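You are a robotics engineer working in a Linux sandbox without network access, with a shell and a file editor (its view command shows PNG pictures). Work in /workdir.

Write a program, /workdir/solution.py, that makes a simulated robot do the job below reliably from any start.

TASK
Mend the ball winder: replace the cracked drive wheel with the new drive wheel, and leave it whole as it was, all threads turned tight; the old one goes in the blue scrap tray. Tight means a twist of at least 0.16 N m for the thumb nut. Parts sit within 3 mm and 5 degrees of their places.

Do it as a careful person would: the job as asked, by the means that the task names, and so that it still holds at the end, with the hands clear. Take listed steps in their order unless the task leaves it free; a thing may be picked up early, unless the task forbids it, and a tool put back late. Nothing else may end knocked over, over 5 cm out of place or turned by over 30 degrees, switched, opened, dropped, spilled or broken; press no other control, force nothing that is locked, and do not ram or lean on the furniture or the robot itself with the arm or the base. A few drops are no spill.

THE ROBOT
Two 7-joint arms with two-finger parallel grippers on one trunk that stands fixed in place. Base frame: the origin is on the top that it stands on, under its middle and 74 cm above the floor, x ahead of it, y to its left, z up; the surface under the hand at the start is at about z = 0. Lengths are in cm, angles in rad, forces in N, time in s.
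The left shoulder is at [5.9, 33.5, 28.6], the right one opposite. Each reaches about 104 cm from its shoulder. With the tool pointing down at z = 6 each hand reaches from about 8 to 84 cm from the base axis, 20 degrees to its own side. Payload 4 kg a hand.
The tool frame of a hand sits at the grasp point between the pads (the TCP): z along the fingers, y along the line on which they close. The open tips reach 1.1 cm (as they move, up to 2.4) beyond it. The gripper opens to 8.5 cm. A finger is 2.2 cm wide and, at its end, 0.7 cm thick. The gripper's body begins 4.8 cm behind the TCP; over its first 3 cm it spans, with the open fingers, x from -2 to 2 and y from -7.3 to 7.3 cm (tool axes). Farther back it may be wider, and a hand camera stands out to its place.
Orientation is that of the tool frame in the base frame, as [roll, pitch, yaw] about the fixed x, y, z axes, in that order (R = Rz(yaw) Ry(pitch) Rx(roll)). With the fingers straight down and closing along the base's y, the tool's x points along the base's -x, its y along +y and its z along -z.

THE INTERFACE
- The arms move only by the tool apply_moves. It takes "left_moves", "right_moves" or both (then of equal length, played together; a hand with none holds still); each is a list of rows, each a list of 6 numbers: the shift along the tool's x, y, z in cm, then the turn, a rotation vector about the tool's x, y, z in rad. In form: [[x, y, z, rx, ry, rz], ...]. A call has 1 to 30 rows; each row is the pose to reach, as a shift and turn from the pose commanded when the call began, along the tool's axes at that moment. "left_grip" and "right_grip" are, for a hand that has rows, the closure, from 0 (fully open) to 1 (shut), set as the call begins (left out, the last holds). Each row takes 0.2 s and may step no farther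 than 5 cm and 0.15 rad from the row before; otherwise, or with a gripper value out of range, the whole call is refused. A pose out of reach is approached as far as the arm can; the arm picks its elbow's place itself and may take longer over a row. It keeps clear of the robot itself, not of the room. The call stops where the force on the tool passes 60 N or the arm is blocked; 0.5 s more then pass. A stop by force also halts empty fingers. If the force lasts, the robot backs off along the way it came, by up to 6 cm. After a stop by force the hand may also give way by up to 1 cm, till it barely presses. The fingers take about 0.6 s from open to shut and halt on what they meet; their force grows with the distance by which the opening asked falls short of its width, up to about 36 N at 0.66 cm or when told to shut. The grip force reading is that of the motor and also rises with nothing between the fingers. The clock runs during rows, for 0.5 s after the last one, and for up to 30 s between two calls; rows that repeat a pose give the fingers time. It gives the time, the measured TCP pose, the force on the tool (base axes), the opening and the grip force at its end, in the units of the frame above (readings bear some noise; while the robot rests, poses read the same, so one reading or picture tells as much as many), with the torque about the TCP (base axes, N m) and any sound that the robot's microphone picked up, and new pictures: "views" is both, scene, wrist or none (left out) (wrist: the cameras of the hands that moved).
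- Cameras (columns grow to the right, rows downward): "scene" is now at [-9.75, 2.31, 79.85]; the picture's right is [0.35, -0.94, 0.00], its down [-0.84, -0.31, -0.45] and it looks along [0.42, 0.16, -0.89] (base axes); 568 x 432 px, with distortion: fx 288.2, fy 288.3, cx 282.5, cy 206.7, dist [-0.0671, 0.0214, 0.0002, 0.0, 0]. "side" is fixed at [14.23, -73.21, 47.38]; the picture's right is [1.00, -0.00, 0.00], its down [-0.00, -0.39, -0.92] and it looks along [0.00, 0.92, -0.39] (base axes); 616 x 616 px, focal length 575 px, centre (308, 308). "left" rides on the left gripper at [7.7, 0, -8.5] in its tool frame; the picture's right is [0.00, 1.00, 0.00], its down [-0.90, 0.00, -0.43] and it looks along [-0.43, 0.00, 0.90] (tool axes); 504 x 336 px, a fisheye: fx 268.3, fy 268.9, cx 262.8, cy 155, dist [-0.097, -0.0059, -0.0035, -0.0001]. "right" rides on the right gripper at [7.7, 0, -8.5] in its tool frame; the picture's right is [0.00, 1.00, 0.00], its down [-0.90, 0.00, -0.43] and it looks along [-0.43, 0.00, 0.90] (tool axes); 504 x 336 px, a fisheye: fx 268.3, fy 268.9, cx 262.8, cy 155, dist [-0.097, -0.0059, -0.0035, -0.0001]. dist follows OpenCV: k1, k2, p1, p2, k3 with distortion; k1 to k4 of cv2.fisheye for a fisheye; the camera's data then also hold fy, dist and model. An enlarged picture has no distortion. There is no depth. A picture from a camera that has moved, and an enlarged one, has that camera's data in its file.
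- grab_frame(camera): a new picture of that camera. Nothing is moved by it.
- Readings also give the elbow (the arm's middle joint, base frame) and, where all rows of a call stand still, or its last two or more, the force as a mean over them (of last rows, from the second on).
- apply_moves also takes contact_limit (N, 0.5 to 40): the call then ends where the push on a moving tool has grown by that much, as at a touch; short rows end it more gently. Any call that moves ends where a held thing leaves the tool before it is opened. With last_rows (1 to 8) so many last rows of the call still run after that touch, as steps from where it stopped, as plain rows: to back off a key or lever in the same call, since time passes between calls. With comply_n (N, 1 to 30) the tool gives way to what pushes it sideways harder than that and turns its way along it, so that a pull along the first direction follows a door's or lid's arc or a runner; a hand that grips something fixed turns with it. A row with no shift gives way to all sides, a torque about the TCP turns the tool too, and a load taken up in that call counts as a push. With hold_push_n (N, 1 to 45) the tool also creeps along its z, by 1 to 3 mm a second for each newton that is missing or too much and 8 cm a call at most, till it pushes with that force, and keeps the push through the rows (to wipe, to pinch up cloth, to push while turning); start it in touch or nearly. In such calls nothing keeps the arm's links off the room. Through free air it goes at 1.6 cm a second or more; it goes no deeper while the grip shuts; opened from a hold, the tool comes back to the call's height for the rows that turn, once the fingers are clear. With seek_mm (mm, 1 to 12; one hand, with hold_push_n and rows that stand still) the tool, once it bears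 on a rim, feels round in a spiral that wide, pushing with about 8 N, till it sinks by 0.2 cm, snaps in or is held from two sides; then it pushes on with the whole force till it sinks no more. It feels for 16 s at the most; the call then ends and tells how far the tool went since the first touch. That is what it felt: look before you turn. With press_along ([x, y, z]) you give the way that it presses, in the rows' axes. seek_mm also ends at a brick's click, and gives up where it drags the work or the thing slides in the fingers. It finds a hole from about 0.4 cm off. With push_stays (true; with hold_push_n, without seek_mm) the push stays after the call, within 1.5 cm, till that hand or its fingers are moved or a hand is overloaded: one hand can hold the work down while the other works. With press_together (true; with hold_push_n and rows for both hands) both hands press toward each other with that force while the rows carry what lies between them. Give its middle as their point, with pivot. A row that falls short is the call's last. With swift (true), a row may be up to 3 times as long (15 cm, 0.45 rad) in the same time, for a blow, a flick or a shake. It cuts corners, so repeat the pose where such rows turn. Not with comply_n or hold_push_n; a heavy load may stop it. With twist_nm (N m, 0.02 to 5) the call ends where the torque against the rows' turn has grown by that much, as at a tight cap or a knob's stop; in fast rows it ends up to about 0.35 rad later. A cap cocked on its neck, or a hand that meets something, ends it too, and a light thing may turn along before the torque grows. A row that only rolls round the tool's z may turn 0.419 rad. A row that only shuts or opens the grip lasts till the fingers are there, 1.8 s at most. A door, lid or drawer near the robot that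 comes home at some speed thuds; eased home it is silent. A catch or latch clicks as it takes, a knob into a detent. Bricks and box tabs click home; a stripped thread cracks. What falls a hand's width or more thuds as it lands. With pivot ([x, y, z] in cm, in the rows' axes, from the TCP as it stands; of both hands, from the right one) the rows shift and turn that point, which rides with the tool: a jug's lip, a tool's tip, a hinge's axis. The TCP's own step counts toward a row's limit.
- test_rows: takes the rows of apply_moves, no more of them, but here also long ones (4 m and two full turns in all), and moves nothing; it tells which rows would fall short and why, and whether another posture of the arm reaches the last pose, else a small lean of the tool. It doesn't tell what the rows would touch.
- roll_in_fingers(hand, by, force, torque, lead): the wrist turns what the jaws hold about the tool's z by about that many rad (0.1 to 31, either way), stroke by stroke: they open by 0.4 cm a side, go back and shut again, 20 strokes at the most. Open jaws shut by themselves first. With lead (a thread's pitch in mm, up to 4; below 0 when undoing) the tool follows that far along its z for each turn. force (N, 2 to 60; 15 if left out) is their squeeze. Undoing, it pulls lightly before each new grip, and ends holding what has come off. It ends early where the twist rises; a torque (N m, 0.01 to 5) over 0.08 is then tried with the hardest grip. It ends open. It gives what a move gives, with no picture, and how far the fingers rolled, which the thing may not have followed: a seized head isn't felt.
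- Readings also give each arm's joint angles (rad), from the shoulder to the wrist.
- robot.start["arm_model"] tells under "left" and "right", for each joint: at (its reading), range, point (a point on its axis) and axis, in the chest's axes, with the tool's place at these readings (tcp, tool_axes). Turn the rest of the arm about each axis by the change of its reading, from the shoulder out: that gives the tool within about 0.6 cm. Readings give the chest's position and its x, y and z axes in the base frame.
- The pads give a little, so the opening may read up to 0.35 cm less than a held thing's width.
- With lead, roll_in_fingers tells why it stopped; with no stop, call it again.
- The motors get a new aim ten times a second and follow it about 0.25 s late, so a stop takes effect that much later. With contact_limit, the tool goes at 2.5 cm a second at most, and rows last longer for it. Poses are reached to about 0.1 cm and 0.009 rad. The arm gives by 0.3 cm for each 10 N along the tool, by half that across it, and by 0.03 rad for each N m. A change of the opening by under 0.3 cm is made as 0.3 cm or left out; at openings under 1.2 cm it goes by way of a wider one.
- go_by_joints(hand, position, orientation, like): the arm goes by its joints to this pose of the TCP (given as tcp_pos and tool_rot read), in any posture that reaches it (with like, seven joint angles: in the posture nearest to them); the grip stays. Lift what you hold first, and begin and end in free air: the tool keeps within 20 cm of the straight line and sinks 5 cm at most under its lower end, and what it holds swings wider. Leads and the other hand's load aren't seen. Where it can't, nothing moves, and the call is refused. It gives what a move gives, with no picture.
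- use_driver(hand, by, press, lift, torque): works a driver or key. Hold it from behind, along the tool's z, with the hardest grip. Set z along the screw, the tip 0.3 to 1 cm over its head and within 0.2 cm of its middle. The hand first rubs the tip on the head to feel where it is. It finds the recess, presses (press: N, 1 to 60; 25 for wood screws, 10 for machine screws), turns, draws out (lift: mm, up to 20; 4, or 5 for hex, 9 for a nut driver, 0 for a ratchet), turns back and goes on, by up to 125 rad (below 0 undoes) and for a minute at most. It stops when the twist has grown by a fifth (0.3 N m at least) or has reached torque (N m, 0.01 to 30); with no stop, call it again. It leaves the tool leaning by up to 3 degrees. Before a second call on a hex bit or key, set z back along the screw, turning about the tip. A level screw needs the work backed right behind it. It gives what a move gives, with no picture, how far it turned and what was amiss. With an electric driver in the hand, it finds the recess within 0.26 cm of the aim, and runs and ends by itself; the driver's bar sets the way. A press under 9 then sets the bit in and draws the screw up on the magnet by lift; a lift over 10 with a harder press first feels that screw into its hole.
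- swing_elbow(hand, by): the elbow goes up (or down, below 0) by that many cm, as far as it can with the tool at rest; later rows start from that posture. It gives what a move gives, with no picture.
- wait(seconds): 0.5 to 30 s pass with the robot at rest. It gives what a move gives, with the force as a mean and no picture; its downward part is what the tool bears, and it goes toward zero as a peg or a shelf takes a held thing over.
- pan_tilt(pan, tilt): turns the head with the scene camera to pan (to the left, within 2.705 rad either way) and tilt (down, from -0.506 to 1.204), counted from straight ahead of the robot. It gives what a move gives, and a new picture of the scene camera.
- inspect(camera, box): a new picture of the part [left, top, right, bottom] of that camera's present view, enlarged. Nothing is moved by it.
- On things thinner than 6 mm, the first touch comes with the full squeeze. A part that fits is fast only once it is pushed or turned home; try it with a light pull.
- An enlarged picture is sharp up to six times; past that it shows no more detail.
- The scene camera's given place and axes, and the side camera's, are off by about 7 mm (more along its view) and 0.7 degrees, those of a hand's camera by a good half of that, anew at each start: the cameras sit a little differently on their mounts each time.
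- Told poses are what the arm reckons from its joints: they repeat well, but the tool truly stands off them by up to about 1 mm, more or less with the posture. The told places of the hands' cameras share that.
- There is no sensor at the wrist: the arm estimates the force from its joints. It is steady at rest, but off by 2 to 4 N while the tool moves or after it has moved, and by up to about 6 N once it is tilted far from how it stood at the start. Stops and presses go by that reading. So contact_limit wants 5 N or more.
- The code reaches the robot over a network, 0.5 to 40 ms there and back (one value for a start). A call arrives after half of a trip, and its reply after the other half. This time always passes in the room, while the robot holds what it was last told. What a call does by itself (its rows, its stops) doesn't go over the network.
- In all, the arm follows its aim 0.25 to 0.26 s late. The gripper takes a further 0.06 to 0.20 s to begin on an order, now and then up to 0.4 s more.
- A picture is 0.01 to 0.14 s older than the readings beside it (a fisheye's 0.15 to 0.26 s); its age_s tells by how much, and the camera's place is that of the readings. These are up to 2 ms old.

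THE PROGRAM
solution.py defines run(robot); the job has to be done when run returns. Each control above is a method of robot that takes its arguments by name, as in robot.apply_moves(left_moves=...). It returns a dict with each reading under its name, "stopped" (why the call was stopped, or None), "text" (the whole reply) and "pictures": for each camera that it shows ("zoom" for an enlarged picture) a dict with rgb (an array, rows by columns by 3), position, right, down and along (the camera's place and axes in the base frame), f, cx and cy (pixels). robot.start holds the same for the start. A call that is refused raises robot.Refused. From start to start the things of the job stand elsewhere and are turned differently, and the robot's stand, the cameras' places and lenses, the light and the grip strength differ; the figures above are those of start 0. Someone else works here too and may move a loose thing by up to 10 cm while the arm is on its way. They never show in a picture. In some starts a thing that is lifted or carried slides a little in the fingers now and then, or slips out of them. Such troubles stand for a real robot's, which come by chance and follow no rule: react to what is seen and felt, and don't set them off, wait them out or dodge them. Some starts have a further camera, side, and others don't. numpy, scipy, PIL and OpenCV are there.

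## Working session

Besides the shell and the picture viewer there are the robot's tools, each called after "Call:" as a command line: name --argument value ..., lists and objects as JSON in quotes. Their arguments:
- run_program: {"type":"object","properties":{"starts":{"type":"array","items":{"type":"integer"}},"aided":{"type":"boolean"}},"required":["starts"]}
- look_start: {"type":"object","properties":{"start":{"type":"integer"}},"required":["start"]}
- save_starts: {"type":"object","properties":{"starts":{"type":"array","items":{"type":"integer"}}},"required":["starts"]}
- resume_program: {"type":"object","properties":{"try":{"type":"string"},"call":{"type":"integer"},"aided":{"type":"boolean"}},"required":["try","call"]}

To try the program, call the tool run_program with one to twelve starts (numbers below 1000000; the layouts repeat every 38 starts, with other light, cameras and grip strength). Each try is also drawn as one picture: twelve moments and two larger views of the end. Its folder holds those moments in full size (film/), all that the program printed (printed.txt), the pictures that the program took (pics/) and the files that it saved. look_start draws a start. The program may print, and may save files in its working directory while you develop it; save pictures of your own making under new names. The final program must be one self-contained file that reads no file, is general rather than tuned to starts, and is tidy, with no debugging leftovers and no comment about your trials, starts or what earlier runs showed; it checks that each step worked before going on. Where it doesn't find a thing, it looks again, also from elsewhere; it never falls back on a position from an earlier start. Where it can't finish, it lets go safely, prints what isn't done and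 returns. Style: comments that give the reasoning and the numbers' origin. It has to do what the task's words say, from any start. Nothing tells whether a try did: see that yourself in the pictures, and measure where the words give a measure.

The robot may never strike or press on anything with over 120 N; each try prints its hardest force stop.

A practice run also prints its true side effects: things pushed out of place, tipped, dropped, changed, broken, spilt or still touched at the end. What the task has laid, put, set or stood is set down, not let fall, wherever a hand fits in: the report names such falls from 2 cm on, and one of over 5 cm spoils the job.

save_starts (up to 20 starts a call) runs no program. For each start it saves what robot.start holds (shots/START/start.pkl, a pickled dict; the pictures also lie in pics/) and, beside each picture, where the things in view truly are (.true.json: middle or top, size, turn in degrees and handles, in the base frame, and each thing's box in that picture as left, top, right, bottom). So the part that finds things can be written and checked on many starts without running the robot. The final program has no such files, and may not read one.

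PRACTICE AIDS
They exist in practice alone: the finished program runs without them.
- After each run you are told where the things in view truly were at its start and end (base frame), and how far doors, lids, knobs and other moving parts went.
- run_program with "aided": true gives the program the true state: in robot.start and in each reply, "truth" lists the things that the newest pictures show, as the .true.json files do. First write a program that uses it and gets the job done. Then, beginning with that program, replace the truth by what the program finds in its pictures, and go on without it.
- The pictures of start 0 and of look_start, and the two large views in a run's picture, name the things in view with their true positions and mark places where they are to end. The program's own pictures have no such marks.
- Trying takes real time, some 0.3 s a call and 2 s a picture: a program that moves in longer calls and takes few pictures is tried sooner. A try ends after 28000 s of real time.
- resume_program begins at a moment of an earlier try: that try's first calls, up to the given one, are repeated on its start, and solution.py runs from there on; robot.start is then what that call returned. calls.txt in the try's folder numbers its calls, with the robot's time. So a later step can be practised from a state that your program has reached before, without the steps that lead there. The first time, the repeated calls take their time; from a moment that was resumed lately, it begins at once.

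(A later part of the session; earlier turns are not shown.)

```bash
cd /workdir; ls; wc -l src/*.py; cat build.sh; cat src/a_vision.py
```

```text
build.sh
bun.pkl
bun.py
bun2.pkl
bun2.py
cal.py
col.py
dbg.py
dev.py
dims.py
ev.py
fing.py
lib0.py
lib1.py
lib2.py
mont.py
off.py
pics
runs
shots
solution.py
src
start0
t_spot.py
tab.py
v
x0.npy
x_collect.py
  306 src/a_vision.py
   68 src/b_things.py
   66 src/c_room.py
  264 src/d_hand.py
   96 src/e_scene.py
   96 src/f_job.py
    4 src/z_run.py
  900 total
#!/bin/bash
# build.sh            -> final program;  build.sh dbg [extra.py] -> with recorder
cd /workdir; cat src/[a-z]_*.py > solution.py
if [ "$1" = dbg ]; then cat dbg.py >> solution.py; [ -n "$2" ] && cat $2 >> solution.py; fi
python3 -c "import ast;ast.parse(open('solution.py').read())"
import cv2
import numpy as np
from scipy.spatial.transform import Rotation


# -------------------------------------------------------------------------------------------------
# Poses: 4 x 4 matrices, lengths in cm
# -------------------------------------------------------------------------------------------------

inverse = np.linalg.inv


def wrap(angle, period=2 * np.pi):
    return (angle + period / 2) % period - period / 2


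def pose_of(place=(0, 0, 0), turn=(0, 0, 0)):
    """The pose with this origin and this rotation vector."""
    pose = np.eye(4)
    pose[:3, :3] = cv2.Rodrigues(np.array(turn, float))[0]
    pose[:3, 3] = place
    return pose


def upright(x=0.0, y=0.0, z=0.0, yaw=0.0):
    return pose_of((x, y, z), (0, 0, yaw))


def moved(pose, points):
    return np.asarray(points, float) @ pose[:3, :3].T + pose[:3, 3]


def raised(pose, height):
    return upright(z=height) @ pose


def yaw_of(pose):
    """The bearing of the x axis, taken from the y axis: that one stays level when a hand leans."""
    return np.arctan2(-pose[0, 1], pose[1, 1]) + (np.pi if pose[2, 2] < 0 else 0)


def tilt_of(pose):
    return np.arccos(np.clip(pose[2, 2], -1, 1))


def turn_of(pose):
    return Rotation.from_matrix(pose[:3, :3]).as_rotvec()


def apart(a, b):
    """The level distance between two poses."""
    return np.linalg.norm(a[:2, 3] - b[:2, 3])


# -------------------------------------------------------------------------------------------------
# Shapes: the edges and colours that a camera can see, and the convex prisms that fill them
# -------------------------------------------------------------------------------------------------

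def circle(radius, x=0.0, y=0.0, corners=24):
    angle = np.arange(corners) * 2 * np.pi / corners
    return np.c_[x + radius * np.cos(angle), y + radius * np.sin(angle)]


def box(x0, x1, y0, y1, rounding=0.0):
    """A rectangle's outline, anticlockwise."""
    if not rounding:
        return np.array([[x1, y1], [x0, y1], [x0, y0], [x1, y0]], float)
    middles = box(x0 + rounding, x1 - rounding, y0 + rounding, y1 - rounding)
    arcs = [np.linspace(i, i + 1, 7) * np.pi / 2 for i in range(4)]
    return np.vstack([middle + rounding * np.c_[np.cos(arc), np.sin(arc)] for middle, arc in zip(middles, arcs)])


def square(half, rounding=0.0):
    return box(-half, half, -half, half, rounding)


def rim(outline, z, count):
    """`count` points with their tangents, evenly spread along an outline at height z."""
    side = np.roll(outline, -1, axis=0) - outline
    length = np.linalg.norm(side, axis=1)
    end = np.cumsum(length)
    at = (np.arange(count) + 0.5) * end[-1] / count
    i = np.searchsorted(end, at)
    tangent = side[i] / length[i, None]
    point = outline[i] + tangent * (at - end[i] + length[i])[:, None]
    return np.c_[point, np.full(count, z), tangent, np.zeros(count)]


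def ring(radius, z, count, x=0.0):
    return rim(circle(radius, x, corners=2 * count + 1), z, count)


def line(start, end, count):
    run = np.subtract(end, start)
    share = (np.arange(count)[:, None] + 0.5) / count
    return np.c_[start + share * run, np.tile(run / np.linalg.norm(run), (count, 1))]


class Shape:
    def __init__(self, name="", rims=(), prisms=(), marks=()):
        self.name = name
        self.edges = np.vstack([np.zeros((0, 6)), *rims])
        self.prisms = prisms  # each (outline, foot, top)
        self.marks = marks    # each (colour, level rim on which that colour shows)
        self.faces = []       # of each prism: the outward normals and their distances
        for outline, foot, top in prisms:
            side = np.roll(outline, -1, axis=0) - outline
            normal = np.c_[side[:, 1], -side[:, 0]] / np.linalg.norm(side, axis=1)[:, None]
            self.faces.append((np.r_[np.c_[normal, np.zeros(len(normal))], [[0, 0, 1], [0, 0, -1]]],
                               np.r_[(normal * outline).sum(axis=1), top, -foot]))

    def hides(self, pose, points, eye):
        """Which points this shape covers as seen from `eye`. A ray has to run 1.2 mm through a
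        prism, so that the shape's own edges, which rays only graze, stay visible."""
        back = inverse(pose)
        start = moved(back, points)
        ray = moved(back, eye) - start
        hidden = np.zeros(len(start), bool)
        for normal, distance in self.faces:
            rate = ray @ normal.T
            rate[np.abs(rate) < 1e-9] = 1e-9
            meets = (distance - start @ normal.T) / rate
            enters = np.where(rate < 0, meets, 0).max(axis=1)
            leaves = np.where(rate > 0, meets, 1).min(axis=1)
            hidden |= (leaves - enters) * np.linalg.norm(ray, axis=1) > 0.12
        return hidden


# -------------------------------------------------------------------------------------------------
# Pictures: finding a shape by its colours, then fitting it to the edges
# -------------------------------------------------------------------------------------------------

FAINT_EDGE = 1.0  # Lab units per pixel: about three times the cameras' grain


def project(lens, pose, points):
    """Pixels of points for a pinhole, radial or fisheye lens; NaN where they lie out of its view."""
    local = (np.asarray(points, float) - pose[:3, 3]) @ pose[:3, :3]
    x, y, z = local[..., 0], local[..., 1], local[..., 2]
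    off = np.hypot(x, y) + 1e-12
    angle = np.arctan2(off, z)
    k = lens.get("dist")
    if lens.get("model") == "fisheye":
        radius = angle * (1 + angle ** 2 * (k[0] + angle ** 2 * (k[1] + angle ** 2 * (k[2] + angle ** 2 * k[3]))))
        radius = np.where(angle < 1.05, radius, np.nan)  # the image circle ends near 60 degrees
    else:
        radius = np.where(angle < 1.2, np.tan(angle), np.nan)
        if k is not None:
            radius = radius * (1 + radius ** 2 * (k[0] + radius ** 2 * (k[1] + radius ** 2 * k[4])))
    return np.stack([lens["f"] * x / off * radius + lens["cx"] - 0.5,
                     lens.get("fy", lens["f"]) * y / off * radius + lens["cy"] - 0.5], axis=-1)


def colours_of(rgb):
    """How far each pixel is of each colour, from 0 to 1. The logarithms of red and of blue over
    green hardly change with the light. They are: mat (-0.3, -0.05), red base (0.8, -0.1), old
    wheel and brass (0.15, -0.6), tray (-0.5, 0.5); glare takes each part of the way to (0, 0)."""
    smooth = cv2.GaussianBlur(rgb.astype(np.float32), (0, 0), 0.7) + 8  # the offset keeps black neutral
    red, blue = np.log(smooth[..., 0] / smooth[..., 1]), np.log(smooth[..., 2] / smooth[..., 1])

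    def ramp(value, none, full):
        return np.clip((value - none) / (full - none), 0, 1)

    mat = ramp(red, -0.08, -0.16) * ramp(np.abs(blue + 0.04), 0.22, 0.14)
    light = smooth[..., 1] / (np.median(smooth[..., 1][mat > 0.5]) if (mat > 0.5).any() else 160)
    dark = ramp(light, 0.75, 0.4)
    mat = mat * ramp(light, 0.25, 0.35)
    yellow = ramp(blue, -0.18, -0.35)
    return {"mat": mat, "solid": 1 - mat, "dark": dark, "yellow": yellow, "blue": ramp(blue, 0.25, 0.4),
            "red": ramp(red, 0.05, 0.25) * (1 - yellow),
            "grey": ramp(np.abs(red), 0.2, 0.1) * (1 - yellow),
            "white": ramp(np.abs(red), 0.2, 0.1) * (1 - yellow) * ramp(light, 0.5, 0.8)}


def camera_pose(data):
    pose = pose_of(data["position"])
    pose[:3, :3] = Rotation.from_matrix(np.array([data["right"], data["down"], data["along"]], float).T).as_matrix()
    return pose


class Picture:
    def __init__(self, data, pose=None, blinds=()):
        self.data = data
        self.pose = camera_pose(data) if pose is None else pose
        self.blinds = list(blinds)  # (shape, pose) of what stood before the lens, such as fingers
        self.colours = colours_of(data["rgb"])
        lab = cv2.cvtColor(data["rgb"].astype(np.float32) / 255, cv2.COLOR_RGB2Lab)
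        self.lab = cv2.GaussianBlur(lab, (0, 0), 0.8)

    def project(self, points):
        return project(self.data, self.pose, points)

    def shows(self, pixels):
        height, width = self.lab.shape[:2]
        u, v = pixels[..., 0], pixels[..., 1]
        return (u >= 2) & (v >= 2) & (u <= width - 3) & (v <= height - 3)

    def sees(self, points, others=()):
        seen = self.shows(self.project(points))
        for shape, pose in [*self.blinds, *others]:
            seen[seen] = ~shape.hides(pose, points[seen], self.pose[:3, 3])
        return seen

    @staticmethod
    def sample(image, pixels):
        """An image's values at an array of pixels of any shape."""
        flat = np.nan_to_num(pixels.reshape(-1, 2), nan=-1e4).astype(np.float32)
        grid = np.resize(flat, (len(flat) // 1024 + 1, 1024, 2))  # remap wants sides under 32768
        values = cv2.remap(image, grid, None, cv2.INTER_LINEAR, borderMode=cv2.BORDER_REPLICATE)
        return values.reshape(-1, *image.shape[2:])[:len(flat)].reshape(pixels.shape[:-1] + image.shape[2:])

    def spot(self, marks, near, radius, yaws, count=3):
        """The upright poses within `radius` of `near` at which the marks' colours show best, each
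        with a score up to 1. Each mark is matched in a top view rectified at its own height; the
        score is their geometric mean, so that every one of them has to show."""
        size = max(np.linalg.norm(points[:, :2], axis=1).max() for _, points in marks)
        cell = 0.5 if size > 4 else 0.2
        half, span = int(size / cell) + 1, int((radius + size) / cell) + 1
        grid = np.moveaxis(np.mgrid[-span:span + 1, -span:span + 1], 0, -1) * cell
        score = np.ones((len(yaws), *grid.shape[:2]), np.float32)
        for colour, points in marks:
            plane = np.dstack([grid + near[:2, 3], np.full(grid.shape[:2], near[2, 3] + points[0, 2])])
            seen = self.sees(plane.reshape(-1, 3)).reshape(grid.shape[:2])
            view = np.where(seen, self.sample(self.colours[colour], self.project(plane)), 0.3)  # unseen: undecided
            for layer, yaw in zip(score, yaws):
                stencil = np.zeros((2 * half + 1, 2 * half + 1))
                cells = np.round(moved(upright(yaw=yaw), points[:, :3])[:, :2] / cell).astype(int) + half
                np.add.at(stencil, tuple(cells.T), 1 / len(points))
                layer *= np.maximum(cv2.filter2D(view.astype(np.float32), -1, stencil), 0.03) ** (1 / len(marks))
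        score[:, np.linalg.norm(grid, axis=2) > radius] = 0
        found = []
        for _ in range(count):
            k, i, j = np.unravel_index(score.argmax(), score.shape)
            found.append((float(score[k, i, j]), upright(*(grid[i, j] + near[:2, 3]), near[2, 3], yaws[k])))
            score[:, np.linalg.norm(grid - grid[i, j], axis=2) < size / 3] = 0
        return found

    def along(self, points, tangents):
        """Where a model's edge points fall in the picture, and the edge's direction there."""
        pixel = self.project(points)
        run = self.project(points + 0.01 * tangents) - pixel
        return pixel, run / np.maximum(np.linalg.norm(run, axis=1, keepdims=True), 1e-9)

    def edge_score(self, shape, pose, shifts):
        """For each shift of a shape, how much of it lies on edges of the right direction."""
        points = moved(pose, shape.edges[:, :3])
        normal = self.along(points, shape.edges[:, 3:] @ pose[:3, :3].T)[1] * [-1, 1]
        slopes = np.dstack(np.gradient(cv2.GaussianBlur(self.lab[..., 0], (0, 0), 1.5)))  # down, then right
        slope = np.abs((self.sample(slopes, self.project(points + shifts[:, None])) * normal).sum(axis=2))
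        return np.nan_to_num(slope / (slope + FAINT_EDGE)).mean(axis=1)

    def edges_near(self, points, tangents, reach):
        """The best colour edge within `reach` cm across each of a model's edge points: its pixel,
        its normal in cm per pixel, and a trust from 0 to 1."""
        pixel, run = self.along(points, tangents)
        normal = run[:, ::-1] * [1, -1]
        scale = self.data["f"] / np.linalg.norm(points - self.pose[:3, 3], axis=1, keepdims=True)
        half = max(3, int(np.ceil(reach * np.median(scale))))
        step = np.arange(-half - 2, half + 3)
        track = pixel[:, None] + step[:, None] * normal[:, None]
        profile = np.mean([self.sample(self.lab, track + aside * run[:, None]) for aside in (-1.5, 0, 1.5)], axis=0)
        slope = np.linalg.norm(profile[:, 2:] - profile[:, :-2], axis=2) / 2
        before, here, after, step = slope[:, :-2], slope[:, 1:-1], slope[:, 2:], step[2:-2]
        trust = np.where((here >= before) & (here > after), here ** 2 / (here ** 2 + FAINT_EDGE ** 2), 0)
        best = np.arange(len(points)), np.argmax(trust * np.exp(-(step / half) ** 2), axis=1)
        a, b, c = before[best], here[best], after[best]
        offset = step[best[1]] + np.clip(0.5 * (a - c) / np.minimum(a - 2 * b + c, -1e-6), -0.5, 0.5)
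        return pixel + offset[:, None] * normal, normal / scale, trust[best]


def fit(views, pose, spread, reach=0.5, others=()):
    """Moves a rigid group of shapes from `pose` onto the edges in one or more pictures.

    views: each (picture, [(shape, its pose in the group)]). spread: how far off the pose may be,
    along and about its own axes. Gives the pose, and the share of the visible edge points that
    lie on a clear edge. The search narrows from `reach` to 0.8 mm."""
    spread = np.maximum(spread, 1e-5)
    change, share = np.zeros(6), 0.0

    def at(change):
        return pose @ pose_of(change[:3], change[3:])

    def misses(change):
        return np.concatenate([((picture.project(moved(at(change), points)) - pixel) * normal).sum(axis=1)
                               for picture, points, pixel, normal, _ in matches])

    for width in np.geomspace(reach, 0.08, 5):
        now, matches = at(change), []
        for picture, group in views:
            points = np.vstack([moved(local, shape.edges[:, :3]) for shape, local in group])
            tangents = np.vstack([shape.edges[:, 3:] @ (now @ local)[:3, :3].T for shape, local in group])
            seen = picture.sees(moved(now, points), [*((shape, now @ local) for shape, local in group), *others])
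            if seen.sum() < 12:
                return pose, 0.0
            matches.append((picture, points[seen], *picture.edges_near(moved(now, points[seen]), tangents[seen], width)))
        trust = np.concatenate([match[-1] for match in matches])
        for _ in range(3):
            miss = misses(change)
            rate = np.array([misses(change + 1e-4 * axis) - miss for axis in np.eye(6)]).T / 1e-4
            if not np.isfinite(rate).all():
                return pose, 0.0
            weight = trust ** 2 / (1 + (3 * miss / width) ** 2) / 0.07 ** 2  # Cauchy; 0.7 mm a point
            change = change - np.linalg.solve((rate.T * weight) @ rate + np.diag(spread ** -2.0),
                                              (rate.T * weight) @ miss + change * spread ** -2.0)
        share = np.mean(trust * (np.abs(misses(change)) < 0.05))
    return at(change), float(share)
```

```bash
cd /workdir; cat src/b_things.py src/c_room.py
```

```text
# -------------------------------------------------------------------------------------------------
# The things of the job. Sizes are in cm, measured in close-ups. A part's frame lies at the foot
# of its bore; the winder's lies on the table under the axle, with x away from the spindle.
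# -------------------------------------------------------------------------------------------------

class Part(Shape):
    def __init__(self, name, seat, width, hold, period, **looks):
        super().__init__(name, **looks)
        self.seat = seat      # the height of its foot on the assembled winder
        self.width = width    # between the pads
        self.hold = hold      # the fingertips' height over its foot: just clear of what lies under it
        self.period = period  # the turn after which it looks the same; 0 if it is round
        self.radius = max(np.linalg.norm(outline, axis=1).max() for outline, _, _ in self.prisms)


AXLE_TOP = 8.19
PLATE = box(-17.07, 5.46, -5.18, 5.18, 3.0)
SPINDLE = [(circle(1.5, -6.22), 0, 4.03), (circle(3.2, -11.3), 0, 7.0), (circle(2.9, -12.0), 0, 13.8)]  # with its idler
WINDER = Shape(
    "ball winder",
    rims=[rim(PLATE, 1.55, 160), ring(1.52, 4.03, 40, x=-6.22), ring(1.29, 2.8, 40), ring(0.3, AXLE_TOP, 16)],
    prisms=[(PLATE, 0.3, 1.55), (circle(1.29), 0, 2.8), (circle(0.4), 0, AXLE_TOP), *SPINDLE],
    marks=[("red", rim(box(-16.2, -4.5, -4.2, 4.2), 1.5, 60)), ("solid", rim(box(-16, 4.4, -4.2, 4.2, 2), 1.5, 80)),
           ("mat", rim(box(-18.5, 7, -6.7, 6.7, 4), 0, 90))])
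UPRIGHTS = Shape(prisms=[*SPINDLE, (box(-18.5, -14, -5.5, 0), 0, 9.5)])  # what a hand at the axle may hit; last: yarn guide

TRAY = Shape(
    "scrap tray",
    rims=[rim(square(6.75, 1.0), 2.0, 120)], prisms=[(square(6.7), 0, 2.0)],
    marks=[("blue", rim(square(5.6), 1.5, 60)), ("blue", rim(square(3.5), 0.4, 40)), ("mat", rim(square(8.2), 0, 80))])
TRAY_FLOOR = 0.4

HUB = Shape(rims=[rim(square(0.9), 2.8, 48), rim(square(0.9), 1.4, 48)], prisms=[(square(0.9), 1.4, 2.8)])


def wheel(name, marks):
    return Part(name, seat=2.8, width=1.8, hold=1.55, period=np.pi / 2, marks=marks,
                rims=[ring(4.02, 1.4, 90), ring(4.5, 0.2, 60), ring(0.47, 2.8, 24)],
                prisms=[(circle(4.44, corners=40), 0, 1.4), *HUB.prisms])


OLD_WHEEL = wheel("cracked wheel", [("yellow", ring(3.3, 1.4, 40)), ("yellow", ring(2.3, 1.4, 30)),
                                    ("mat", ring(6.0, 0, 50))])
NEW_WHEEL = wheel("new wheel", [("white", ring(3.3, 1.4, 40)), ("white", ring(2.0, 1.4, 30)),
                                ("dark", ring(4.3, 1.2, 50)), ("mat", ring(6.0, 0, 50))])

CRANK_ARM = np.vstack([circle(1.19, 5.8)[np.arange(-5, 6)], [[1.95, 1.6]],
                       box(-1.6, 1.95, -1.6, 1.6, 0.4)[7:21], [[1.95, -1.6]]])
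CRANK = Part("crank", seat=4.2, width=3.2, hold=0.2, period=2 * np.pi,
             rims=[rim(CRANK_ARM, 1.4, 90), rim(CRANK_ARM, 0, 60), rim(square(0.97), 1.4, 32), ring(0.88, 4.5, 30, x=5.79)],
             prisms=[(CRANK_ARM, 0, 1.4), (circle(0.98, 5.79), 1.4, 4.2), (circle(0.6, 5.79), 4.2, 4.8)],
             marks=[("dark", rim(box(-1.3, 4.5, -1.2, 1.2), 1.4, 40)), ("solid", rim(box(-1.3, 6.3, -0.9, 0.9), 1.4, 40)),
                    ("yellow", ring(0.5, 4.6, 12, x=5.79)), ("mat", rim(box(-3, 8.4, -3, 3, 2), 0, 60))])
COLLAR = Part("collar", seat=5.6, width=2.6, hold=0.15, period=0,
              rims=[ring(1.3, 0.9, 48), ring(1.3, 0, 36), ring(0.444, 0.9, 24)], prisms=[(circle(1.3), 0, 0.9)],
              marks=[("grey", ring(1.05, 0.9, 24)), ("solid", ring(0.75, 0.9, 24)), ("mat", ring(2.3, 0, 36))])
NUT = Part("thumb nut", seat=6.5, width=2.9, hold=0.2, period=0,
           rims=[ring(1.41, 1.4, 48), ring(1.47, 0.5, 36), ring(0.416, 1.4, 24)],
           prisms=[(circle(1.4), 0.5, 1.4), (circle(1.1), 0, 0.5)],
           marks=[("yellow", ring(1.25, 1.1, 24)), ("solid", ring(0.8, 1.4, 24)), ("mat", ring(2.6, 0, 36))])
PITCH = 0.125       # of the axle's thread
THREAD_START = 7.3  # the height of the nut's foot where the thread takes it; above, it slides

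# The robot's own fixed parts: the foot, bar and pole of the head's mast, and the arms' pedestals
TRUNK = Shape(prisms=[(circle(4.7), 0, 12.0), (box(-10, 6.3, -2.5, 2.5), 0, 12.0), (box(-10, 0.8, -2, 2), 0, 80.0),
                      (circle(5.0, 6, 33), 0, 35.0), (circle(5.0, 6, -33), 0, 35.0)])


# -------------------------------------------------------------------------------------------------
# The room: how high things may stand at each place, and how near a hand comes to them
# -------------------------------------------------------------------------------------------------

class Room:
    """Without depth, free space is known only from rays that end on the mat: nothing stands in
    their way. Places that no such ray has crossed count as high as the leaflet, the tallest thing."""
    CELL = 0.5
    CORNER = np.array([-25.0, -95.0])
    SIZE = (200, 380)
    TALLEST = 27.0

    def __init__(self):
        self.cells = np.moveaxis(np.indices(self.SIZE), 0, -1) * self.CELL + self.CORNER
        self.height = np.full(self.SIZE, self.TALLEST, np.float32)

    def carve(self, picture):
        mat = cv2.medianBlur((picture.colours["mat"] > 0.5).astype(np.uint8), 5)  # drops the printed grid
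        coarse = self.cells[::2, ::2]
        for z in np.arange(0, self.TALLEST, 2.0):
            pixels = picture.project(np.dstack([coarse, np.full(coarse.shape[:2], z)]))
            free = (picture.shows(pixels) & (picture.sample(mat, pixels) > 0)).repeat(2, 0).repeat(2, 1)
            self.height[free] = np.minimum(self.height[free], z)

    def footprint(self, outline, pose):
        corners = (moved(pose, np.c_[outline, np.zeros(len(outline))])[:, :2] - self.CORNER) / self.CELL
        mask = np.zeros(self.SIZE, np.uint8)
        return cv2.fillPoly(mask, [np.round(corners[:, ::-1] * 8).astype(np.int32)], 1, shift=3)

    def explain(self, shape, pose):
        """Takes a recognised thing off the carved map, with 3 cm for the head camera's error:
        from now on its own model stands for it."""
        for outline, _, _ in shape.prisms:
            self.height[cv2.dilate(self.footprint(outline, pose), np.ones((13, 13), np.uint8)) > 0] = 0

    def mat_ends(self, outward):
        """How far the mat reaches to one side, at the distance at which a hand waits."""
        free = (self.height == 0) & (np.abs(self.cells[..., 0] - 25) < 12)
        return np.percentile(outward * self.cells[free][:, 1], 99) if free.any() else 0.0

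    def space(self, things):
        """The free space between the carved map, grown by 1 cm for its error, and these things."""
        height = cv2.dilate(self.height, np.ones((5, 5), np.uint8))
        for shape, pose in [(TRUNK, np.eye(4)), *things]:
            for outline, _, top in shape.prisms:
                height = np.maximum(height, self.footprint(outline, pose) * np.float32(pose[2, 3] + top))
        return Space(height)


class Space:
    """For each half centimetre of height, the level distance to the nearest thing that is higher."""

    def __init__(self, height):
        layers = [cv2.distanceTransform((height <= z).astype(np.uint8), cv2.DIST_L2, 5)
                  for z in np.arange(0, 40, Room.CELL)]
        self.distance = np.minimum(np.array(layers), 1000) * Room.CELL - Room.CELL / 2

    def clearance(self, poses, balls):
        """For each pose, the least level gap beside these balls (x, y, z, radius), which ride with
        it. What stays 1 cm under a ball is passed over."""
        middle = np.einsum("pij,bj->pbi", poses[:, :3, :3], balls[:, :3]) + poses[:, None, :3, 3]
        cell = np.dstack([middle[..., 2] - balls[:, 3] - 1.0, middle[..., :2] - Room.CORNER + Room.CELL / 2])
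        cell = np.clip(cell / Room.CELL, 0, np.array(self.distance.shape) - 1).astype(int)
        return (self.distance[tuple(np.moveaxis(cell, -1, 0))] - balls[:, 3]).min(axis=1)
```

```bash
cd /workdir; cat src/d_hand.py
```

```text
# -------------------------------------------------------------------------------------------------
# The robot: its cameras and its hands
# -------------------------------------------------------------------------------------------------

class Trouble(Exception):
    """A step went wrong in a way that another attempt may mend."""


class Impasse(Exception):
    """The job can't go on."""


class Link:
    """Calls the robot and keeps its latest readings."""

    def __init__(self, robot):
        self.robot, self.reading = robot, robot.start
        self.deadline = robot.start["time"] + 2400  # several times what the job takes

    def __call__(self, control, **arguments):
        if self.reading["time"] > self.deadline:
            self.deadline += 120  # time to let go
            raise Impasse("it has taken too long")
        try:
            reply = getattr(self.robot, control)(**arguments)
        except self.robot.Refused as refusal:
            raise Trouble(f"{control} was refused: {refusal}") from refusal
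        if "left_tcp_pos" in reply:
            self.reading = reply
        return reply


class Camera:
    """The head's camera; a hand is one, too."""

    def __init__(self, link, name):
        self.link, self.name = link, name
        self.lens = link.reading["pictures"][name]

    def eye(self):
        return camera_pose(self.lens)

    def picture(self, data):
        return Picture(data)

    def overview(self):
        self.lens = self.link("grab_frame", camera=self.name)["pictures"][self.name]
        return self.picture(self.lens)

    def close_up(self, middle, radius):
        """An enlarged picture of a ball around `middle`, or None if that lies out of view."""
        eye, (rows, columns) = self.eye(), self.lens["rgb"].shape[:2]
        pixel = project(self.lens, eye, middle)
        if not (0 < pixel[0] < columns and 0 < pixel[1] < rows):
            return None
        half = np.clip(self.lens["f"] * radius / np.linalg.norm(middle - eye[:3, 3]), 42, rows / 2)
        pixel = np.clip(pixel, half, np.array([columns, rows]) - half)
        corners = [int(value) for value in (*(pixel - half), *(pixel + half))]
        return self.picture(self.link("inspect", camera=self.name, box=corners)["pictures"]["zoom"])


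def tool_pose(place, heading, lean=0.0):
    """Fingers down with the camera toward `heading`, then leaning about the line on which they close."""
    return upright(*place, heading) @ pose_of(turn=(np.pi, 0, 0)) @ pose_of(turn=(0, lean, 0))


def fingertip(gap):
    """How far the tips stand beyond the TCP. They swing on 5.7 cm links: 1.1 cm open, 2.4 cm shut."""
    return 1.08 + np.sqrt(5.715 ** 2 - (gap / 2 - 0.49) ** 2) - 4.304


def pads(gap):
    """The edges of the finger pads that the hand's camera sees, in the tool frame: black rubber
    on grey metal, measured in close-ups. They end 0.3 cm short of where the tips touch."""
    tip, rims = fingertip(gap) - 0.305, []
    root, near, far = tip - 3.4, 1.066, -0.97
    for side in (1, -1):
        face, seam, back = side * (gap / 2 + np.array([-0.032, 0.162, 0.667]))
        rims += [line((near, face, tip), (near, back, tip), 16), line((near, seam, root), (near, back, root), 12),
                 line((near, face, tip), (far, face, tip), 10), line((far, face, tip), (far, face, tip - 2.5), 8),
                 line((near, back, tip), (near, back, root), 12), line((near, seam, tip), (near, seam, root), 8)]
    return Shape(rims=rims)


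def fingers(gap):
    """What the gripper hides from its own camera: the pads, their links and the palm."""
    tip, inner = fingertip(gap) - 0.305, gap / 2
    blocks = [(inner - 0.07, inner + 0.8, 1.13, tip + 0.07), (inner + 0.3, inner + 1.5, 1.0, tip - 0.9),
              (inner + 0.3, inner + 4.5, 1.5, tip - 3.2)]
    prisms = [(box(-half, half, *sorted((side * a, side * b))), -8, end) for a, b, half, end in blocks for side in (1, -1)]
    return Shape(prisms=[*prisms, (box(-2, 2, -7.3, 7.3), -8, -4.8)])


class Hand(Camera):
    WRIST = 30.95         # from the TCP back to the wrist's centre
    REACH = (25.5, 72.0)  # shoulder to wrist: the elbow's range gives 24.4 to 73.5
    TWIST = 2.75          # the last joint ends at 3.05 rad, where the camera faces the shoulder

    def __init__(self, link, name):
        super().__init__(link, name)
        self.outward = 1 if name == "left" else -1
        self.shoulder = np.array([6.0, 33.0 * self.outward, 28.6])
        self.mount = inverse(self.pose) @ camera_pose(self.lens)
        self.load = None  # the part in the fingers
        self.hold = None  # its pose in the tool frame
        self.waiting = False

    def read(self, name):
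        return self.link.reading[f"{self.name}_{name}"]

    @property
    def pose(self):
        return pose_of(self.read("tcp_pos"), Rotation.from_euler("xyz", self.read("tool_rot")).as_rotvec())

    @property
    def gap(self):
        return self.read("finger_gap")

    # Seeing

    def eye(self):
        return self.pose @ self.mount

    def picture(self, data):
        return Picture(data, self.eye(), [(fingers(self.gap), self.pose)])

    def calibrate(self):
        """The camera's told place is off by several millimetres, far more than the parts' play on
        the axle. Its own pads, seen at two openings, show where it really sits."""
        views = []
        for gap in (5.5, 1.8):
            self.set_gap(gap)
            picture = self.close_up(moved(self.pose, (0.5, 0, 0.3)), gap / 2 + 1.9)
            picture.blinds = []
            views.append((picture, [(pads(self.gap), inverse(self.mount))]))
        eye = self.eye()
        shifts = np.mgrid[-1.5:1.51:0.1, -1.5:1.51:0.1, -3:3.01:0.3].reshape(3, -1).T  # four times the likely error
        score = sum(picture.edge_score(group[0][0], self.pose, shifts @ eye[:3, :3].T) for picture, group in views)
        seen, share = fit(views, eye @ pose_of(shifts[score.argmax()]), [0.3] * 3 + [0.006] * 3, 0.15)
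        if share > 0.7:
            self.mount = self.mount @ inverse(seen) @ eye
        return share > 0.7

    # What the arm can do

    def bearing(self, poses):
        wrist = poses[..., :3, 3] - self.WRIST * poses[..., :3, 2] - self.shoulder
        return np.arctan2(wrist[..., 1], wrist[..., 0]), np.linalg.norm(wrist, axis=-1)

    def twist(self, pose):
        """The camera's heading, counted from the way that the arm points."""
        return wrap(yaw_of(pose) - self.bearing(pose)[0])

    def winding(self):
        """The present twist, with any whole turn that the last joint has made on top."""
        joint = -self.outward * self.read("joint angles")[6]
        return joint + wrap(self.twist(self.pose) - joint)

    def slack(self, poses):
        reach = self.bearing(poses)[1]
        return np.minimum(reach - self.REACH[0], self.REACH[1] - reach)

    def balls(self, gap, load=None, hold=None):
        """The hand as balls (x, y, z, radius) in the tool frame, with a part in it."""
        balls = [(7.7, 0, -9.3, 2.4), (4.5, 0, -10, 2.4), (-5.2, 0, -8, 2.6), (0, 0, -7, 2.3), (0, 0, -12, 4.5),
                 (0, 0, -20, 7), (0, 0, -30, 7)]  # the camera and its bracket, a box opposite, the body
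        for side in (1, -1):
            balls += [(0, side * (gap / 2 + 0.4), fingertip(gap) - 1.2, 1.2), (0, side * (gap / 2 + 1.8), -2.5, 1.6),
                      (0, side * 5.3, -6.5, 2.3), (0, side * 2.7, -6.8, 2.3)]
        for outline, foot, _ in load.prisms if load else ():
            middle = (outline.max(axis=0) + outline.min(axis=0)) / 2
            radius = np.linalg.norm(outline - middle, axis=1).max()
            balls.append((*moved(hold, (*middle, foot + radius)), radius))
        return np.array(balls)

    def path(self, start, goal, twist, step=4.0, bulge=0.0):
        """Poses from `start`, where the wrist is wound by `twist`, to `goal`, within the limits of
        a row. The wrist turns the way that keeps it off its stop; `bulge` bows the line sideways."""
        turn = self.twist(goal) - twist + wrap(self.bearing(goal)[0] - self.bearing(start)[0])
        leans = [turn_of(inverse(tool_pose((0, 0, 0), yaw_of(pose))) @ pose) for pose in (start, goal)]
        run = goal[:3, 3] - start[:3, 3]
        aside = bulge * np.array([-run[1], run[0], 0]) / max(np.linalg.norm(run[:2]), 1e-6)
        count = int(max(np.hypot(np.linalg.norm(run), 4 * bulge) / step,
                        np.hypot(turn, np.linalg.norm(leans[1] - leans[0])) / 0.135)) + 1
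        return np.array([tool_pose(start[:3, 3] + share * run + 4 * share * (1 - share) * aside, yaw_of(start) + share * turn)
                         @ pose_of(turn=leans[0] + share * (leans[1] - leans[0]))
                         for share in np.arange(1, count + 1) / count])

    def route(self, start, goal, twist, space, balls, step):
        """The lowest free way up, across and down, or None. Low, so that a part that slips out has
        not far to fall; bowed where the straight line meets something or leaves the arm's reach."""
        options = [(height + 0.4 * abs(bulge), height, bulge) for bulge in (0, 4, -4, 8, -8, 14, -14)
                   for height in np.arange(min(start[2, 3], goal[2, 3]), 42, 2.0)]
        for margin in (2.0, 0.5):
            for _, height, bulge in sorted(options):
                up, over = (raised(pose, max(height - pose[2, 3], 0)) for pose in (start, goal))
                across = self.path(up, over, twist, step, bulge)
                if self.slack(across).min() > min(self.slack(up), 0) - 0.3 and space.clearance(across, balls).min() > margin:
                    legs = [self.path(start, up, self.twist(start), step), [up]] if height > start[2, 3] + 0.1 else []
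                    legs += [across]
                    if height > goal[2, 3] + 0.1:
                        legs += [[over], self.path(over, goal, self.twist(goal), step)]  # repeated, or corners are cut
                    return np.vstack(legs)
        return None

    def rows(self, start, poses):
        rows, last = [], np.zeros(3)
        for step in inverse(start) @ poses:
            turn = turn_of(step)
            beyond = turn * (1 - 2 * np.pi / max(np.linalg.norm(turn), 1e-9))  # the same turn, the long way round
            last = min(turn, beyond, key=lambda option: np.linalg.norm(option - last))
            rows.append([float(value) for value in (*step[:3, 3], *last)])
        return {f"{self.name}_moves": rows}

    def can_follow(self, poses):
        picks = np.unique(np.linspace(0, len(poses) - 1, 30).astype(int))
        return "short" not in self.link("test_rows", **self.rows(self.pose, poses[picks]))["text"]

    # Moving

    def move(self, rows, gap=None, **options):
        """One call of apply_moves. Tells whether it ran to its end."""
        if gap is not None:
            options[f"{self.name}_grip"] = float(np.clip(1 - gap / 8.5, 0, 1))
        self.waiting = False
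        reply = self.link("apply_moves", **rows, **options)
        if self.load and self.gap < self.load.width - 0.6:
            raise Trouble(f"the {self.load.name} has slipped out of the fingers")
        return not reply["stopped"]

    def follow(self, poses, gap=None):
        start = self.pose
        for piece in np.array_split(poses, (len(poses) + 21) // 22):
            if not self.move(self.rows(start, piece), gap) or np.linalg.norm(self.pose[:3, 3] - piece[-1][:3, 3]) > 1:
                raise Trouble(f"the {self.name} hand was stopped on its way")
            start = piece[-1]

    def go(self, goal, step=2.0):
        """A short straight move, corrected till the tool stands within 0.3 mm."""
        for _ in range(3):
            self.follow(self.path(self.pose, goal, self.winding(), step))
            if np.linalg.norm(self.pose[:3, 3] - goal[:3, 3]) < 0.03:
                break

    def rise(self, height, step=1.0, **options):
        """Straight up, or down below 0. Tells whether it went all the way."""
        count = int(min(abs(height) / step + 1, 30))
        poses = np.array([raised(self.pose, height * (i + 1) / count) for i in range(count)])
        return self.move(self.rows(self.pose, poses), **options)

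    def roll(self, by, sink=0.0, **options):
        """Turns about the tool's z, clockwise from above, while it advances by `sink`."""
        count = int(abs(by) / 0.41) + 1
        rows = [[0, 0, float(sink * (i + 1) / count), 0, 0, float(by * (i + 1) / count)] for i in range(count)]
        return self.move({f"{self.name}_moves": rows}, **options)

    def set_gap(self, gap):
        self.roll(0, gap=gap)

    def rest(self):
        """Lets the arm come to rest: a picture is up to 0.26 s old, and forces are steady only then."""
        self.link("wait", seconds=0.5)
```

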